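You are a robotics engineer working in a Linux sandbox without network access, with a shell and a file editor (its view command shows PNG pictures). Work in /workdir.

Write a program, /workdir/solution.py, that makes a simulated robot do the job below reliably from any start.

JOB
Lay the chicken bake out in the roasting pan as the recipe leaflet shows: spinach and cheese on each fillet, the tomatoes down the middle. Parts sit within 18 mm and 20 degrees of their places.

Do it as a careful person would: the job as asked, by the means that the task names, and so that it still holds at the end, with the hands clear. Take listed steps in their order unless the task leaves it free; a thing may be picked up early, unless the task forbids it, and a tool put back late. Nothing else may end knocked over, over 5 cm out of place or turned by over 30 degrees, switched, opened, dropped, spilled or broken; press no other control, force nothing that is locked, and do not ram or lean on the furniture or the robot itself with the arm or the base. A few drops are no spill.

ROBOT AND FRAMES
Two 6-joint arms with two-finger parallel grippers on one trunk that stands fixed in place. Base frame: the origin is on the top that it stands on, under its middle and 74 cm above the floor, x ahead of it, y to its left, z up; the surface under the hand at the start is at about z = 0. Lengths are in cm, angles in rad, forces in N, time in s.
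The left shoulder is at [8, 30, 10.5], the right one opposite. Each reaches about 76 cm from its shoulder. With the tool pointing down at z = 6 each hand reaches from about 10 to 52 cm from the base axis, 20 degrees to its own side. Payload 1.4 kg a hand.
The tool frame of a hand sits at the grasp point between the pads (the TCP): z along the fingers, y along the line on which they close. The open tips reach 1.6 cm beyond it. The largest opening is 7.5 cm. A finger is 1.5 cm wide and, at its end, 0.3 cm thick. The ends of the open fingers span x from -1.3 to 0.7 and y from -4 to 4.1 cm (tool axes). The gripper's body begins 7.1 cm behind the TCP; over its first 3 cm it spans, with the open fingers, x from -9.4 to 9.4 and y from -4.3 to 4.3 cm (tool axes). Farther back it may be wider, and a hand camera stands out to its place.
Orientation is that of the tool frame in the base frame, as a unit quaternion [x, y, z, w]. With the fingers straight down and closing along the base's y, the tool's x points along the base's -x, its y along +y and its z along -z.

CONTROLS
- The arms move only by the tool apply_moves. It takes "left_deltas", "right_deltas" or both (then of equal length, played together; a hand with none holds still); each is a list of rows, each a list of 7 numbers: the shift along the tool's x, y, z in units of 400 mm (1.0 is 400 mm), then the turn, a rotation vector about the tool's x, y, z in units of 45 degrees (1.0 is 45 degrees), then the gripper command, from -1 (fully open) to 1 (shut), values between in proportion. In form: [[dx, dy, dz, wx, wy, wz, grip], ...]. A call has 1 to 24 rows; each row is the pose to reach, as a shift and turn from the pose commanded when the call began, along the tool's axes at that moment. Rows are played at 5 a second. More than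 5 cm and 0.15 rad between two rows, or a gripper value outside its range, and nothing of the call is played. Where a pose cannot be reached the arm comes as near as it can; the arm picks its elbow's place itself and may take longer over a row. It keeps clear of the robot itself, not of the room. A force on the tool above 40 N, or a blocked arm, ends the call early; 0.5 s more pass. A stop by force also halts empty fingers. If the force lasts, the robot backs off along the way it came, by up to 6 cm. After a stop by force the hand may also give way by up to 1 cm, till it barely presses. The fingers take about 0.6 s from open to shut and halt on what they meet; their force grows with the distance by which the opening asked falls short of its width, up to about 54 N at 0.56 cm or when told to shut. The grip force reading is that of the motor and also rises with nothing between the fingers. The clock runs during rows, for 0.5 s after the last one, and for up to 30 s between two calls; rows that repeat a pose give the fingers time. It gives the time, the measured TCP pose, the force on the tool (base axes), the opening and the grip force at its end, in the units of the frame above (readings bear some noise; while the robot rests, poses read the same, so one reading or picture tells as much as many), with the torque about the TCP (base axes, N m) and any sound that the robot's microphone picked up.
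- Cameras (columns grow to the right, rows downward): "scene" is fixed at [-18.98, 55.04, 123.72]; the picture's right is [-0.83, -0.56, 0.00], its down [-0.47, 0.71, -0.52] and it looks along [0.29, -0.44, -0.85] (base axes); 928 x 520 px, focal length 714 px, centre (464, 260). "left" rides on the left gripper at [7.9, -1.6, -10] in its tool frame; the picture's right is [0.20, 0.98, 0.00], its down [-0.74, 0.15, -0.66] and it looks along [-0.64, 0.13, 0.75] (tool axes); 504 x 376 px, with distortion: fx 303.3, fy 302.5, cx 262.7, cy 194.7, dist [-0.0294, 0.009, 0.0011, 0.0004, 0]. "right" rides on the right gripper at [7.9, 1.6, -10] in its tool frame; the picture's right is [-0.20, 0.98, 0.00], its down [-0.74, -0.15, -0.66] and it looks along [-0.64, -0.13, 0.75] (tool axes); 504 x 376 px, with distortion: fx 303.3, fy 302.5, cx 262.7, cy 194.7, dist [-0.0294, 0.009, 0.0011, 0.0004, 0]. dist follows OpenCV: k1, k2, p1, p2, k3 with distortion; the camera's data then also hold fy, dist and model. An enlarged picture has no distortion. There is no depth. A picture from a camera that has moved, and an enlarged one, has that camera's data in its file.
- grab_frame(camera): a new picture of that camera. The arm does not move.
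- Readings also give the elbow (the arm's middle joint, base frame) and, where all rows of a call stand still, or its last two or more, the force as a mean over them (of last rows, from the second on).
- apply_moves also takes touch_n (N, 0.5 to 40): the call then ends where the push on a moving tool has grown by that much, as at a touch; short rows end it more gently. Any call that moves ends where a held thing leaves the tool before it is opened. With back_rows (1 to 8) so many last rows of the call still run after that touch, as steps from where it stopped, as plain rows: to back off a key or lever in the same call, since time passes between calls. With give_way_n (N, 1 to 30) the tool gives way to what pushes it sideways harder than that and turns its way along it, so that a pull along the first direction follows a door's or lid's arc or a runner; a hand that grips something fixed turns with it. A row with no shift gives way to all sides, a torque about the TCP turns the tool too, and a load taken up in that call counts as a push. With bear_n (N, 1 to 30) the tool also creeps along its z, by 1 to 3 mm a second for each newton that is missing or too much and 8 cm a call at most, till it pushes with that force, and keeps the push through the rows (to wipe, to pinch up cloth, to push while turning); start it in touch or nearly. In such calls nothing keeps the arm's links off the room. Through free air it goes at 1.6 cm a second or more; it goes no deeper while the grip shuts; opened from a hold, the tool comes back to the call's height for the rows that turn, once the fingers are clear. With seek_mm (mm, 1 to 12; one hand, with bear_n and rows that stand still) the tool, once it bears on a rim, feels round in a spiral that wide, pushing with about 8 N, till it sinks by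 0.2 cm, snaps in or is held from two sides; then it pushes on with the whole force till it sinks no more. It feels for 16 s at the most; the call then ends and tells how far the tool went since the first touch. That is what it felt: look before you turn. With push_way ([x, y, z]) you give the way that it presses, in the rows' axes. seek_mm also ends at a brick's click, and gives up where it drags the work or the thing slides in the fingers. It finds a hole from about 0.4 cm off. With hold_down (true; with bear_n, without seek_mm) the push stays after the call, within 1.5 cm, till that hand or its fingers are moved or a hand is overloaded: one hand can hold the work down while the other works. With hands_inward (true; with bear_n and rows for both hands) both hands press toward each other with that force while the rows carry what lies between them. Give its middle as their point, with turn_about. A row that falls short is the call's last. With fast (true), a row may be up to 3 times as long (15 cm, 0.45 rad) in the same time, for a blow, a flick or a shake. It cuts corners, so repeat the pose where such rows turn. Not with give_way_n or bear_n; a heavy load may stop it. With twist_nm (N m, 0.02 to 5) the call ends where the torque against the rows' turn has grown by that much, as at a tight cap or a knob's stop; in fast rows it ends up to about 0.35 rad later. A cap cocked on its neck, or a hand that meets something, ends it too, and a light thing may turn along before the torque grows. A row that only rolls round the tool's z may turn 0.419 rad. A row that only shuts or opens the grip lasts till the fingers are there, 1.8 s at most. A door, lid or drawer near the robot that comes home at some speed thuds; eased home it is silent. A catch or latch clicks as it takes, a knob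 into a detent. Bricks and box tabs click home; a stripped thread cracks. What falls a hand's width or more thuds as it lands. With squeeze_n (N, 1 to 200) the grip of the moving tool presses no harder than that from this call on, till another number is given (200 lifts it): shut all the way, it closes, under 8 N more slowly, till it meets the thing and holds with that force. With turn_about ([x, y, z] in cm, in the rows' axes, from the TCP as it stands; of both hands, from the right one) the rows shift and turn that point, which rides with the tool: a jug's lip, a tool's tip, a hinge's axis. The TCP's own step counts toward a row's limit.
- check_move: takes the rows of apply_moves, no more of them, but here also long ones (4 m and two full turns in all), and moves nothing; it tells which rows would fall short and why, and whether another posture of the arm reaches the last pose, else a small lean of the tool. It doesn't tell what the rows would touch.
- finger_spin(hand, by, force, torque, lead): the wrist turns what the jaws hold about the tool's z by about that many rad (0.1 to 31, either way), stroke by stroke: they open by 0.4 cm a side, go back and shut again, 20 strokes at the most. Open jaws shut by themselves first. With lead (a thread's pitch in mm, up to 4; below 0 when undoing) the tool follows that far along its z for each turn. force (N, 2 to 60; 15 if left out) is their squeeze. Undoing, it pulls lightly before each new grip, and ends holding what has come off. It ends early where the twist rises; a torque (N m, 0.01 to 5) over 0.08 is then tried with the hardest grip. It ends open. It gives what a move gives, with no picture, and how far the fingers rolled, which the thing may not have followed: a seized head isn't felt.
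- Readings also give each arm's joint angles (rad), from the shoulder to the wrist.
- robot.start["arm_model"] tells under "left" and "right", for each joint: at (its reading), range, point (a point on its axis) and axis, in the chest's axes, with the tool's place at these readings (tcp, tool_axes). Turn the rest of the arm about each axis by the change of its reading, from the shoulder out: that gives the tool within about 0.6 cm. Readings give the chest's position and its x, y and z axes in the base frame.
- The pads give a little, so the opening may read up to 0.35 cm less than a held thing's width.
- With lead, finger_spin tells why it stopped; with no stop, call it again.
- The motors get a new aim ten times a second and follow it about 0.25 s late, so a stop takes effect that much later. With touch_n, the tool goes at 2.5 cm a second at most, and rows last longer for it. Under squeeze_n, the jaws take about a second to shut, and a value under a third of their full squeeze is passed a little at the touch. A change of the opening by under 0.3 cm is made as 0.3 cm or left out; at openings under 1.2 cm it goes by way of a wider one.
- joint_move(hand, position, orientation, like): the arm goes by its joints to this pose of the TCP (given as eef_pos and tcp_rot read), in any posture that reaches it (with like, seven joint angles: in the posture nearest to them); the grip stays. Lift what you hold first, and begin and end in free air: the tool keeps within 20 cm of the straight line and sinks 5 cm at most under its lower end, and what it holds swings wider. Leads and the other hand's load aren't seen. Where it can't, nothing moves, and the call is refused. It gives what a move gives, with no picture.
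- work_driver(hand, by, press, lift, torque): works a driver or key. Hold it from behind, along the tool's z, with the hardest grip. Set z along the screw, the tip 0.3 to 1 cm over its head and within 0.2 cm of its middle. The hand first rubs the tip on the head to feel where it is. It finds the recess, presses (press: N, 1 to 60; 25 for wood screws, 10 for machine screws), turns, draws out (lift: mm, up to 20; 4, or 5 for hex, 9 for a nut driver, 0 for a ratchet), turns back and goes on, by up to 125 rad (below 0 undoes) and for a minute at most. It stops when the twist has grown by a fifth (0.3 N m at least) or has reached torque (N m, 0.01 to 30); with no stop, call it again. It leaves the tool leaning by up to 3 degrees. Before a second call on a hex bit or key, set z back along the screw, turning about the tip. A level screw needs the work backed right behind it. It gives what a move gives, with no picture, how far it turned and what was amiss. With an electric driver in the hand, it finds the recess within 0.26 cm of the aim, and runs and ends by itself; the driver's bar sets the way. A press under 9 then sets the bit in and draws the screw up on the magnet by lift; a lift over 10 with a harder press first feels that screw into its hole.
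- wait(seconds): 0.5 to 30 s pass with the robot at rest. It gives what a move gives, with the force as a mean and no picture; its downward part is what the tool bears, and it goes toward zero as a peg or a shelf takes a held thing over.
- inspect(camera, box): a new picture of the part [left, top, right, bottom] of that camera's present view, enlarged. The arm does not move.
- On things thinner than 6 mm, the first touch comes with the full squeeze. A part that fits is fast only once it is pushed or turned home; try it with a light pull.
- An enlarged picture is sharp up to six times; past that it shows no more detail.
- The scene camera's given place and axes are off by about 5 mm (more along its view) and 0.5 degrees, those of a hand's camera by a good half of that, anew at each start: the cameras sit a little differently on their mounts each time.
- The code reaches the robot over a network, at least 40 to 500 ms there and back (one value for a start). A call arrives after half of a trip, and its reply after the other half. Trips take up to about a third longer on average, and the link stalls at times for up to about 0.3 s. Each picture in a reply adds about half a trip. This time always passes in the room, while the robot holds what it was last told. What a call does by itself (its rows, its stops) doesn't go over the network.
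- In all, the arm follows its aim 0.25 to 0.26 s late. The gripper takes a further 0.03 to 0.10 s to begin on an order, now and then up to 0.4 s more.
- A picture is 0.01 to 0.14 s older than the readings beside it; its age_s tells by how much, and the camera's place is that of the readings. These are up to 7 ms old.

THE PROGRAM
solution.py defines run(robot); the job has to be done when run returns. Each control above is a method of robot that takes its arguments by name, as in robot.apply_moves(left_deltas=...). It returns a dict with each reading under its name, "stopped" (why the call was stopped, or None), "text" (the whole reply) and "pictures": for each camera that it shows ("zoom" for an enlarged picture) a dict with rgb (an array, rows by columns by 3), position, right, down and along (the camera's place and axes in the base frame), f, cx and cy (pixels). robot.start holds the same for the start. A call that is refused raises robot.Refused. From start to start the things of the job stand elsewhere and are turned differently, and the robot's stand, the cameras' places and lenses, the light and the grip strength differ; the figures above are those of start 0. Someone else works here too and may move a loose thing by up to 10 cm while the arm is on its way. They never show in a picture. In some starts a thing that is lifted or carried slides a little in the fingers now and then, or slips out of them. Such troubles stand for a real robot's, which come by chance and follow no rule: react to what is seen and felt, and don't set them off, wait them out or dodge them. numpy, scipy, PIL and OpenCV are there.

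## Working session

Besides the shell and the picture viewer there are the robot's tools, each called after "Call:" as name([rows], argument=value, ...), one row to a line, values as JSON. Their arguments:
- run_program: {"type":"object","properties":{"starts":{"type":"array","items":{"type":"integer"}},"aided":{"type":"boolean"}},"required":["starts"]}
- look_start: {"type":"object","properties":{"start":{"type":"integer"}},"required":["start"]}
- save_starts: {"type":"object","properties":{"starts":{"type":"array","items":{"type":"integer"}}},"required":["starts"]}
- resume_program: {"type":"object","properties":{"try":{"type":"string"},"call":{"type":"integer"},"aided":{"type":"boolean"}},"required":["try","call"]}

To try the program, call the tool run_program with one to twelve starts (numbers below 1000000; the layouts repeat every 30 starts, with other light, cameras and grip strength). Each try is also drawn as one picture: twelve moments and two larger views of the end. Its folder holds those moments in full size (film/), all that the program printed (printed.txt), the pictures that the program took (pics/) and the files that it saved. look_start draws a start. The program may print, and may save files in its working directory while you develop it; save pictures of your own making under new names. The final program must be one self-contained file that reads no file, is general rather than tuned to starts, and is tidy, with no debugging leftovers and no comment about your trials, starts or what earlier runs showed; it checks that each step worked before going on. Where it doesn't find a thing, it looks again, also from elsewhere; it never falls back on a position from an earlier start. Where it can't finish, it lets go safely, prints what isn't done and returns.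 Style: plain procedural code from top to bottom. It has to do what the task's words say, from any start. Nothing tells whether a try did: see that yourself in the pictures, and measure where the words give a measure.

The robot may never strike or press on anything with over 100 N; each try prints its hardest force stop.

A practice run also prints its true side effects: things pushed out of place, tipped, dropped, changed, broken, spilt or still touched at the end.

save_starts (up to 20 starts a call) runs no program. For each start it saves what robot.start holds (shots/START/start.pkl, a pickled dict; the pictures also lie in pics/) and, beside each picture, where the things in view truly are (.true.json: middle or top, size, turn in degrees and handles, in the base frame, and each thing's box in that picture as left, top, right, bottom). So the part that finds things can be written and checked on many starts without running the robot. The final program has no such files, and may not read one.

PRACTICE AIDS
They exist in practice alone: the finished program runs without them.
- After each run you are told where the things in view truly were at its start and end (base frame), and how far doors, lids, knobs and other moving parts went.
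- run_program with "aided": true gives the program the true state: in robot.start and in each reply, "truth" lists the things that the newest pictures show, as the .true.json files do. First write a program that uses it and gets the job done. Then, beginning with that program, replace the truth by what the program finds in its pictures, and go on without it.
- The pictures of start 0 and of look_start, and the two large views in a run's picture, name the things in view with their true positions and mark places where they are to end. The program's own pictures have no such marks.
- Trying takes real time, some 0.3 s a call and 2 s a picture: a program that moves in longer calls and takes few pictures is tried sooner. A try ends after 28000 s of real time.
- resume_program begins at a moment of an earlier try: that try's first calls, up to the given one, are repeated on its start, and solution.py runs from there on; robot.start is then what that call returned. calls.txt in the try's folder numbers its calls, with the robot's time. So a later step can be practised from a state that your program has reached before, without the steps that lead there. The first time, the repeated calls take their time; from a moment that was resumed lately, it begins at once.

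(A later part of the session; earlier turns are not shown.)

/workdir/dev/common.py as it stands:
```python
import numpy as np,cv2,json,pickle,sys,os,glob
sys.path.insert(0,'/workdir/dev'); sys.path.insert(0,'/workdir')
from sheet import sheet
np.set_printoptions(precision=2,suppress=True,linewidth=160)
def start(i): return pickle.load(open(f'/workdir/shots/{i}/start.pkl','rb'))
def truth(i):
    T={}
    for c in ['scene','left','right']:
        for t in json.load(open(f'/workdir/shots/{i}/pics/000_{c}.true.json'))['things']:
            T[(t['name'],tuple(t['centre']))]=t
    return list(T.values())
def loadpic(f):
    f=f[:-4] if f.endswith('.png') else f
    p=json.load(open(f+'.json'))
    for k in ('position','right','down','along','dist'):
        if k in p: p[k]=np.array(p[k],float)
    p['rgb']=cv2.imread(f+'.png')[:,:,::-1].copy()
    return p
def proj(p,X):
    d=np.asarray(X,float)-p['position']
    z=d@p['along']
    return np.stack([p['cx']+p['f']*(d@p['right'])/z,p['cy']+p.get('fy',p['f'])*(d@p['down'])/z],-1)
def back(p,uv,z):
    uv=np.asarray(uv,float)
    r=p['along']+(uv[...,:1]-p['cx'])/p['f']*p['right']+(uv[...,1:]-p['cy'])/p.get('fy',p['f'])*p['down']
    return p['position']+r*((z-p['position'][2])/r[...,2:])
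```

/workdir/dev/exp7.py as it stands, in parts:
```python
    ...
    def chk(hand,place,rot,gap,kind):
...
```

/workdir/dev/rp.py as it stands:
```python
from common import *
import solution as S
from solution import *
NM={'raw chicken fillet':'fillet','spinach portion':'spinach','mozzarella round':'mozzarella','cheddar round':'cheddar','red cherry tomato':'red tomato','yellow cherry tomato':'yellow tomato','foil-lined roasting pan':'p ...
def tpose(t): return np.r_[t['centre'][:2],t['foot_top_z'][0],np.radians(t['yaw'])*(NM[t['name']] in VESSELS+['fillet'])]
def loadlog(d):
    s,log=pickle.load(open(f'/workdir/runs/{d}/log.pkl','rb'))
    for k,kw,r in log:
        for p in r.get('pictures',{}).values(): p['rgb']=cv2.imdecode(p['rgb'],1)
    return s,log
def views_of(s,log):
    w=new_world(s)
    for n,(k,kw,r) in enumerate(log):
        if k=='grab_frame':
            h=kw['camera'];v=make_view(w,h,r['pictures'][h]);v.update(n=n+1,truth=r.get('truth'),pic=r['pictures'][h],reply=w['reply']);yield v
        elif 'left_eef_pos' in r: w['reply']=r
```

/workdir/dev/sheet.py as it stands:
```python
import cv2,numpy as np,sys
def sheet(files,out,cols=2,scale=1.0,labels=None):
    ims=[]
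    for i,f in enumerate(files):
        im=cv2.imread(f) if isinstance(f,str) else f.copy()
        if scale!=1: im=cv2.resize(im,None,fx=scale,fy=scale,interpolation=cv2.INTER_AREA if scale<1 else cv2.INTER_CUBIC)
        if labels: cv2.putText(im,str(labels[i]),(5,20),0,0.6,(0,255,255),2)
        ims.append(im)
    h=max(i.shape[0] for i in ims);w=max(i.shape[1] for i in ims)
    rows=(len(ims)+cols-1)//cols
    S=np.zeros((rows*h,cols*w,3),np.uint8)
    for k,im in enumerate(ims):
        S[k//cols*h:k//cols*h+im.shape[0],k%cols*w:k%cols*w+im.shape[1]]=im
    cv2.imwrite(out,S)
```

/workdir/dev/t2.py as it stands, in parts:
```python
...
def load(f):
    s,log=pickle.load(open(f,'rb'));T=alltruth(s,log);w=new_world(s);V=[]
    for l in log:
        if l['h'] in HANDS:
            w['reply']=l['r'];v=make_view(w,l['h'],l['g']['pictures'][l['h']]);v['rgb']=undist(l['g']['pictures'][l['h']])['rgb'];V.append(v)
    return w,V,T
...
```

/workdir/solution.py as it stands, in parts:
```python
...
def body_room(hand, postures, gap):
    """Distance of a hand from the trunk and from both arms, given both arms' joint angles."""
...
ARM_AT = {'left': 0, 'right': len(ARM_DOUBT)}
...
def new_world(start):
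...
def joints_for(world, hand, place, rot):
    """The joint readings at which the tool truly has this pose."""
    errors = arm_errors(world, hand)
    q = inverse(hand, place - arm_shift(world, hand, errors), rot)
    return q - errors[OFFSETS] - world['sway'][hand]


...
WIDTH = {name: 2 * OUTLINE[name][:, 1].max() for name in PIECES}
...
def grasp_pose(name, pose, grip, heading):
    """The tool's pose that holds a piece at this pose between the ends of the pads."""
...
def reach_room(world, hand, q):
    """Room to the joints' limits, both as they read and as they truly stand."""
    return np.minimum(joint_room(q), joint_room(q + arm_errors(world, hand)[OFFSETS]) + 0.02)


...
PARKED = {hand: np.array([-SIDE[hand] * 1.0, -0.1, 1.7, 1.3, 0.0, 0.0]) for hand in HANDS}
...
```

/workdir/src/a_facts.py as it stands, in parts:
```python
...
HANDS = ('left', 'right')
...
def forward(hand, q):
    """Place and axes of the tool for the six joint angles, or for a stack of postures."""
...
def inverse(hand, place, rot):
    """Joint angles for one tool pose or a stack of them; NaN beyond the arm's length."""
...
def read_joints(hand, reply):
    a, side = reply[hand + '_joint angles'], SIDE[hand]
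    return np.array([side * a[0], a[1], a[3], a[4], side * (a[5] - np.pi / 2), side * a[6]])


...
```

View /workdir/shots/19/pics/000_scene.png

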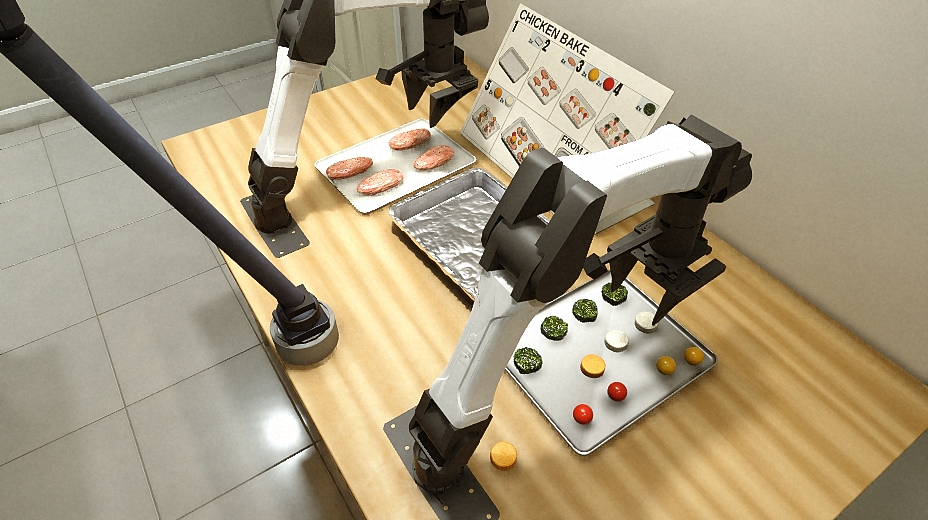

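```bash
cd /workdir/dev && cat cov.py; python - <<'E'
from common import *
for i in range(20):
    T=truth(i)
    o=[]
    for t in T:
        c=np.array(t['centre'][:2])
        r=np.linalg.norm(c-[6,-30]); l=np.linalg.norm(c-[6,30])
        if (min(r,l)<17 or np.linalg.norm(c)<18) : o.append('%s(%.1f,%.1f r%.1f)'%(t['name'][:6],*c,min(r,l)))
    print(i,len(T),*o, '|', *['%s(%.0f,%.0f,%.0f)'%(t['name'][:5],*t['centre'][:2],t['yaw']) for t in T if 'tray' in t['name'] or 'pan' in t['name']])
E
```

```text
from common import *
from solution import *
import solution as S
st=start(0)
for off in ([0]*6,[0,0,0,7,0,0],[0,0,0,-5,3,0]):
  w=new_world(st);w['x'][ARM_AT['right']:ARM_AT['right']+6]=np.radians(off)
  for name,tl in (('cheddar',-30),('cheddar',-40),('red tomato',-30)):
    print(off,name,tl); print('     ',*['%4d'%y for y in np.arange(-44,-3,2)])
    for x in (16,14,13,12,11,10,8):
        o=[]
        for y in np.arange(-44,-3,2):
            P,R=map(np.array,zip(*[grasp_pose(name,np.array([x,y,0,0.]),(t,.3),HEADINGS) for t in np.radians(np.arange(tl,31,5))]))
            m=9
            for dz in (0,3,7):
                q=joints_for(w,'right',P+[0,0,dz],R);qt=inverse('right',P+[0,0,dz],R)
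                b=np.minimum(*[body_room('right',{'right':a,'left':PARKED['left']},WIDTH[name]+1) for a in (q,qt)])
                m=np.minimum(m,np.where(reach_room(w,'right',q)>(.04 if dz==0 else -.2),np.nan_to_num(b,nan=-9),-9))
            o.append('%4.1f'%m.max())
        print('x %2d '%x,*o)
0 16 raw ch(21.9,27.7 r16.1) spinac(22.2,-30.3 r16.2) | foil-(31,-8,-87) steel(32,-38,-90)
1 16 chedda(15.7,-25.5 r10.7) | foil-(40,2,-90)
2 16 chedda(13.4,-37.1 r10.3) | foil-(29,2,-7)
3 16 | foil-(33,-3,-91)
4 16 chedda(13.6,-17.7 r14.5) | foil-(37,14,-86)
5 16 chedda(17.8,-29.2 r11.8) | foil-(38,3,-94)
6 16 chedda(18.5,-37.6 r14.6) | foil-(29,-2,-173)
7 16 red ch(15.7,-34.4 r10.7) | foil-(36,3,-97)
8 16 chedda(12.1,-15.7 r15.5) | foil-(37,24,-92)
9 16 chedda(11.8,-5.1 r25.6) | foil-(35,24,-89)
10 16 chedda(16.0,-25.7 r10.9) | foil-(33,4,-99)
11 16 chedda(15.1,-28.7 r9.2) | foil-(35,2,-91)
12 16 chedda(10.6,-17.6 r13.2) | foil-(33,14,-84)
13 16 | foil-(32,-2,-23)
14 16 | foil-(36,3,-90)
15 16 chedda(11.7,-16.0 r15.1) | foil-(39,12,-93)
16 16 chedda(17.1,-25.9 r11.8) | foil-(37,3,-90)
17 16 | foil-(35,23,-90)
18 16 chedda(20.3,-22.1 r16.3) red ch(17.7,-27.8 r11.9) | foil-(37,8,-89)
19 16 chedda(14.2,-33.7 r9.0) | foil-(36,2,-87)
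```

```bash
cd /workdir/dev && cat aim.py | head -30; cat > d1.py <<'E'
from rp import *
for run,lim in (('011_start16',9999),('012_start4',560),('012_start0',300)):
    s,log=pickle.load(open(f'/workdir/runs/{run}/log.pkl','rb'))
    A={h:forward(h,read_joints(h,s)) for h in HANDS};D=[]
    for n,(k,kw,r) in enumerate(log[:lim]):
        if k=='apply_moves':
            h='left' if 'left_deltas' in kw else 'right';row=np.array(kw[h+'_deltas'][-1]);p,R=A[h]
            A[h]=(p+R@row[:3]*40,R@Rotation.from_rotvec(row[3:6]*np.pi/4).as_matrix())
            P,Q=forward(h,read_joints(h,r))
            if r['stopped']:A[h]=(P,Q)
            D.append((n+1,np.linalg.norm(P-A[h][0]),Rotation.from_matrix(Q.T@A[h][1]).magnitude(),abs(inverse(h,*A[h])-read_joints(h,r)).max()))
        if k=='joint_move':A[kw['hand']]=(np.array(kw['position']),Rotation.from_quat(kw['orientation']).as_matrix())
    D=np.array(D);print(run,len(D));np.set_printoptions(precision=3)
    print(np.nanpercentile(D[:,1:],[50,90,99,100],axis=0).T);print(D[np.argsort(-D[:,1])[:6]])
E
python d1.py
```

```text
from rp import *
s,log=loadlog(sys.argv[1]);N=int(sys.argv[2]);aim={h:read_joints(h,s) for h in HANDS}
for k,kw,r in log[:N]:
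    for h in HANDS:
        if h+'_deltas' in kw:
            t,R=forward(h,aim[h]);row=kw[h+'_deltas'][-1];aim[h]=inverse(h,t+R@np.array(row[:3])*40,R@Rotation.from_rotvec(np.array(row[3:6])*np.pi/4).as_matrix())
print('AIM =',{h:a.tolist() for h,a in aim.items()})
011_start16 399
[[0.31  0.458 0.622 0.937]
 [0.012 0.018 0.026 0.035]
 [0.011 0.018 0.025 0.042]]
[[505.      0.937   0.035   0.021]
 [503.      0.86    0.026   0.012]
 [158.      0.681   0.027   0.022]
 [268.      0.678   0.027   0.018]
 [548.      0.621   0.016   0.016]
 [592.      0.596   0.015   0.024]]
012_start4 267
[[0.272 0.51  0.745 0.922]
 [0.013 0.019 0.023 0.025]
 [0.011 0.017 0.04  0.052]]
[[495.      0.922   0.023   0.022]
 [473.      0.794   0.02    0.018]
 [354.      0.789   0.015   0.036]
 [477.      0.723   0.02    0.025]
 [330.      0.719   0.021   0.04 ]
 [496.      0.707   0.018   0.023]]
012_start0 138
[[0.246 0.377 0.451 0.535]
 [0.013 0.019 0.025 0.025]
 [0.01  0.015 0.02  0.024]]
[[197.      0.535   0.025   0.02 ]
 [152.      0.452   0.017   0.015]
 [128.      0.449   0.02    0.012]
 [148.      0.428   0.018   0.018]
 [249.      0.419   0.009   0.009]
 [288.      0.413   0.015   0.009]]
```

```bash
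cd /workdir/dev && cat > cov3.py <<'E'
from common import *
from solution import *
st=start(0)
H=np.radians(np.arange(-180,180,4))
for off in ([0]*6,[0,0,0,7,0,0]):
  w=new_world(st);w['x'][ARM_AT['right']:ARM_AT['right']+6]=np.radians(off)
  for name,xy in (('cheddar',(14.2,-33.7)),('cheddar',(15.1,-28.7)),('cheddar',(13.4,-37.1)),('red tomato',(12,-37)),('red tomato',(13,-31))):
   for hand in HANDS:
    o=[]
    for mode in ('0','plumb','along'):
        T=np.arange(-40,41,5)
        P,R=map(np.array,zip(*[grasp_pose(name,np.array([*xy,0,0.]),(np.radians(t),.3),H) for t in T]))
        m=9
        for dz in (0,3,7)[:1 if mode=='0' else 3]:
            Pp=P+[0,0,dz] if mode!='along' else P-dz*R[...,2]
            q=joints_for(w,hand,Pp,R);qt=inverse(hand,Pp,R)
            oth='left' if hand=='right' else 'right'
            b=np.minimum(*[body_room(hand,{hand:a,oth:PARKED[oth]},WIDTH[name]+1) for a in (q,qt)])
            m=np.minimum(m,np.where(reach_room(w,hand,q)>(.04 if dz==0 else -.2),np.nan_to_num(b,nan=-9),-9))
        i,j=np.unravel_index(m.argmax(),m.shape);o.append('%s %4.1f t%d h%d |'%(mode,m.max(),T[i],np.degrees(H[j])))
    print(off[3],name,xy,hand,*o)
E
python cov3.py
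```

```text
0 cheddar (14.2, -33.7) left 0 -2.3 t40 h-80 | plumb -9.0 t-40 h-180 | along -2.6 t40 h-96 |
0 cheddar (14.2, -33.7) right 0  1.8 t-40 h-56 | plumb  1.3 t-40 h-44 | along  1.8 t-40 h-56 |
0 cheddar (15.1, -28.7) left 0  3.5 t-40 h36 | plumb -1.5 t35 h-64 | along  3.4 t-40 h40 |
0 cheddar (15.1, -28.7) right 0  3.0 t-40 h-48 | plumb  1.4 t-40 h-12 | along  3.0 t-40 h-48 |
0 cheddar (13.4, -37.1) left 0 -9.0 t-40 h-180 | plumb -9.0 t-40 h-180 | along -9.0 t-40 h-180 |
0 cheddar (13.4, -37.1) right 0  1.7 t-40 h-48 | plumb  1.3 t-40 h-40 | along  1.7 t-40 h-48 |
0 red tomato (12, -37) left 0 -9.0 t-40 h-180 | plumb -9.0 t-40 h-180 | along -9.0 t-40 h-180 |
0 red tomato (12, -37) right 0  0.8 t-40 h-44 | plumb  0.4 t-40 h-32 | along  0.8 t-40 h-44 |
0 red tomato (13, -31) left 0 -3.2 t35 h-64 | plumb -3.5 t40 h-96 | along -3.5 t40 h-96 |
0 red tomato (13, -31) right 0  1.0 t-40 h-56 | plumb -0.3 t-40 h-24 | along  1.0 t-40 h-56 |
7 cheddar (14.2, -33.7) left 0 -2.3 t40 h-80 | plumb -9.0 t-40 h-180 | along -2.6 t40 h-96 |
7 cheddar (14.2, -33.7) right 0  0.3 t-40 h-56 | plumb  0.1 t-40 h-52 | along  0.3 t-40 h-56 |
7 cheddar (15.1, -28.7) left 0  3.5 t-40 h36 | plumb -1.5 t35 h-64 | along  3.4 t-40 h40 |
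7 cheddar (15.1, -28.7) right 0  1.4 t-35 h-52 | plumb  0.7 t-40 h-28 | along  1.4 t-35 h-52 |
7 cheddar (13.4, -37.1) left 0 -9.0 t-40 h-180 | plumb -9.0 t-40 h-180 | along -9.0 t-40 h-180 |
7 cheddar (13.4, -37.1) right 0  1.3 t-40 h-59 | plumb  0.8 t-40 h-44 | along  1.3 t-40 h-59 |
7 red tomato (12, -37) left 0 -9.0 t-40 h-180 | plumb -9.0 t-40 h-180 | along -9.0 t-40 h-180 |
7 red tomato (12, -37) right 0  0.5 t-40 h-56 | plumb -0.1 t-40 h-36 | along  0.5 t-40 h-56 |
7 red tomato (13, -31) left 0 -3.2 t35 h-64 | plumb -3.5 t40 h-96 | along -3.5 t40 h-96 |
7 red tomato (13, -31) right 0 -0.9 t-15 h-52 | plumb -1.1 t-40 h-52 | along -0.9 t-15 h-52 |
```

```bash
cd /workdir/dev && cat exp7.py | head -50; python - <<'E'
import pickle,re,collections
d=pickle.load(open('/workdir/runs/015_start13/chk.pkl','rb'))
print(type(d),len(d)); print(str(d[0])[:1500])
E
grep -h "check_move" /workdir/runs/013_start0/calls.txt | head -3 | cut -c1-300; cat /workdir/runs/013_start0/printed.txt | cut -c1-700 | head -20
```

```text
def run(robot):
    import time,pickle
    world = new_world(robot.start)
    rng=np.random.default_rng(int(abs(robot.start['right_eef_pos'][0])*1000+abs(robot.start['left_eef_pos'][1])*100)+1)
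    play(robot, world, 'left', [PARKED['left']])
    play(robot, world, 'right', [posture(world,'right',np.array([30,-30,14.]),attitude(0,0))])
    out=[]
    def chk(hand,place,rot,gap,kind):
        q=inverse(hand,place,rot); ok=joint_room(q)>0.03
        if not ok.any(): return
        a=ok.argmax(); b=a+(np.r_[ok[a:],False]).argmin()
        if b-a<3: return
        place,rot,q=place[a:b],rot[a:b],q[a:b]
        origin, axes = forward(hand, world['aim'][hand])
        rows = np.c_[(place - origin) @ axes / 40, Rotation.from_matrix(axes.T @ rot).as_rotvec() / (np.pi / 4), np.full(len(place), 1-2*gap/7.5)]
        try: r=robot.check_move(**{hand+'_deltas':rows.tolist()})
        except robot.Refused as e: print(e); return
        out.append(dict(hand=hand,q=q,gap=gap,real=world['gap'][hand],text=r['text'],kind=kind,other=dict(world['aim'])))
        return r['text'][:160]
    for real in (7.5,4.0):
        set_gap(robot,world,'right',real)
        for g in (7.5,4.0):
            r=np.linspace(18,6.5,24); print(real,g,chk('right',np.c_[6+r,np.full(24,-30),np.full(24,2)],np.tile(attitude(1.5,0),(24,1,1)),g,'own'))
    for real in (4.0,5.0,6.0,7.5):
        set_gap(robot,world,'right',real)
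        t=time.time()
        while time.time()-t<(150 if real<7 else 80):
            az=rng.uniform(-1.5,1.5)
            R=attitude(az+rng.uniform(-1.9,1.9),np.radians(rng.uniform(-55,15)))@turn(0,rng.normal()*0.12)
            z=rng.uniform(1,2.5) if rng.random()<.7 else rng.uniform(2.5,10)
            r=np.linspace(18+3*abs(az),6.5+2*abs(az),24); place=np.c_[6+r*np.cos(az),-30+r*np.sin(az),np.full(24,z)]
            chk('right',place,np.tile(R,(24,1,1)),real,'own')
    pickle.dump(out,open('chk.pkl','wb')); print(len(out))
<class 'list'> 3225
{'hand': 'right', 'q': array([[ 2.35249568e-01, -2.39921556e-01,  2.46355182e+00,
         9.17962389e-01, -1.16774035e-16, -1.26475043e+00],
       [ 2.41602786e-01, -2.61294501e-01,  2.47887616e+00,
         9.24010990e-01, -1.16537262e-16, -1.25839721e+00],
       [ 2.48301413e-01, -2.82949063e-01,  2.49390694e+00,
         9.30634772e-01, -1.16282522e-16, -1.25169859e+00],
       [ 2.55373751e-01, -3.04893161e-01,  2.50863708e+00,
         9.37848737e-01, -1.16007909e-16, -1.24462625e+00],
       [ 2.62851202e-01, -3.27133972e-01,  2.52305894e+00,
         9.45667690e-01, -1.15711254e-16, -1.23714880e+00],
       [ 2.70768687e-01, -3.49677762e-01,  2.53716435e+00,
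         9.54106069e-01, -1.15390091e-16, -1.22923131e+00],
       [ 2.79165139e-01, -3.72529696e-01,  2.55094460e+00,
         9.63177751e-01, -1.15041597e-16, -1.22083486e+00],
       [ 2.88084078e-01, -3.95693612e-01,  2.56439045e+00,
         9.72895819e-01, -1.14662534e-16, -1.21191592e+00],
       [ 2.97574278e-01, -4.19171774e-01,  2.57749213e+00,
         9.83272295e-01, -1.14249176e-16, -1.20242572e+00],
       [ 3.07690552e-01, -4.42964575e-01,  2.59023940e+00,
         9.94317830e-01, -1.13797220e-16, -1.19230945e+00],
       [ 3.18494676e-01, -4.67070214e-01,  2.60262152e+00,
         1.00604135e+00, -1.13301674e-16, -1.18150532e+00],
       [ 3.30056473e-01, -4.91484320e-01,  2.61462733e+00,
         1.01844964e+00, -1.12756729e-16, -1.16994353e+00],
       [ 3.42455099e-01, -5.16199522e-01,  2.6262
2 2.5 s check_move
3 2.7 s check_move
4 2.9 s check_move
0.17 ['stopped', 'text', 'right hand would fall short', 'pictures'] right hand would fall short: row 7 (row 7: the arm would meet the robot's body; short by 1.2 cm and 0.0 rad; no clear posture reaches the last pose from here; it does with the tool turned by [-0.262, 0.0, 0.0] rad about the base axes)
0.25 ['stopped', 'text', 'right hand would fall short', 'pictures'] right hand would fall short: row 3, 4, 5 (row 3: the arm would meet the robot's body; short by 0.0 cm and 0.384 rad; another posture of the arm reaches the last pose)
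0.46 ['stopped', 'text', 'right hand would fall short', 'pictures'] right hand would fall short: row 3, 4, 5, 6, 8, 9 (row 3: the arm would meet the robot's body; short by 0.6 cm and 0.0 rad; another posture of the arm reaches the last pose)
0.7 ['stopped', 'text', 'right hand would fall short', 'pictures'] right hand would fall short: row 1, 2, 3, 4, 5, 6, 7, 8, 9, 10, 11, 12, 13, 14, 15 (row 1: the arm would meet the robot's body; short by 7.1 cm and 1.047 rad; no clear posture reaches the last pose from here)
0.16 ['stopped', 'text', 'every row is in reach', 'pictures'] every row is in reach
2.2 4
left_eef_pos: [39.95, 29.58, 13.03]
left_tcp_rot: [-0.003, 1.0, -0.006, 0.003]
left_wrist_force: [-0.1, -0.4, -0.7]
left_ft_torque: [0.04, -0.01, -0.03]
left_finger_gap: 7.5
left_grasp_force: 0.0
left_joint angles: [0.005, 0.435, 0.0, 1.272, 1.429, 1.559, 0.012]
left_elbow: [19.09, 29.91, 34.49]
right_eef_pos: [25.84, -29.85, 14.02]
right_tcp_rot: [0.004, 1.0, 0.003, -0.003]
right_wrist_force: [-3.1, 0.7, -1.1]
right_ft_torque: [0.04, 0.01, -0.02]
right_finger_gap: 7.5
right_grasp_force: 0.1
```

```bash
cd /workdir/dev && python - <<'E'
import pickle,re,collections,numpy as np
d=pickle.load(open('/workdir/runs/015_start13/chk.pkl','rb'))
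R=collections.Counter();S=[]
for o in d:
    m=re.search(r'\(row \d+: (.*?); short by ([\d.]+) cm and ([\d.]+) rad',o['text'])
    if m: R[m.group(1)]+=1;S.append((float(m.group(2)),float(m.group(3))))
    else: R[o['text'][:60]]+=1
print(R);S=np.array(S);print(np.sort(S[S[:,1]<.02,0])[:20],np.sort(S[S[:,0]<.1,1])[:20]); print(np.percentile(S[:,0],[1,10,50]))
E
```

```text
Counter({"the arm would meet the robot's body": 2961, 'every row is in reach': 246, 'joint 6 at its end (1 is at the shoulder)': 17, 'joint 4 at its end (1 is at the shoulder)': 1})
[0.3 0.3 0.3 0.3 0.3 0.3 0.3 0.3 0.3 0.3 0.3 0.3 0.3 0.3 0.3 0.3 0.3 0.3
 0.3 0.3] []
[0.3 0.4 0.6]
```

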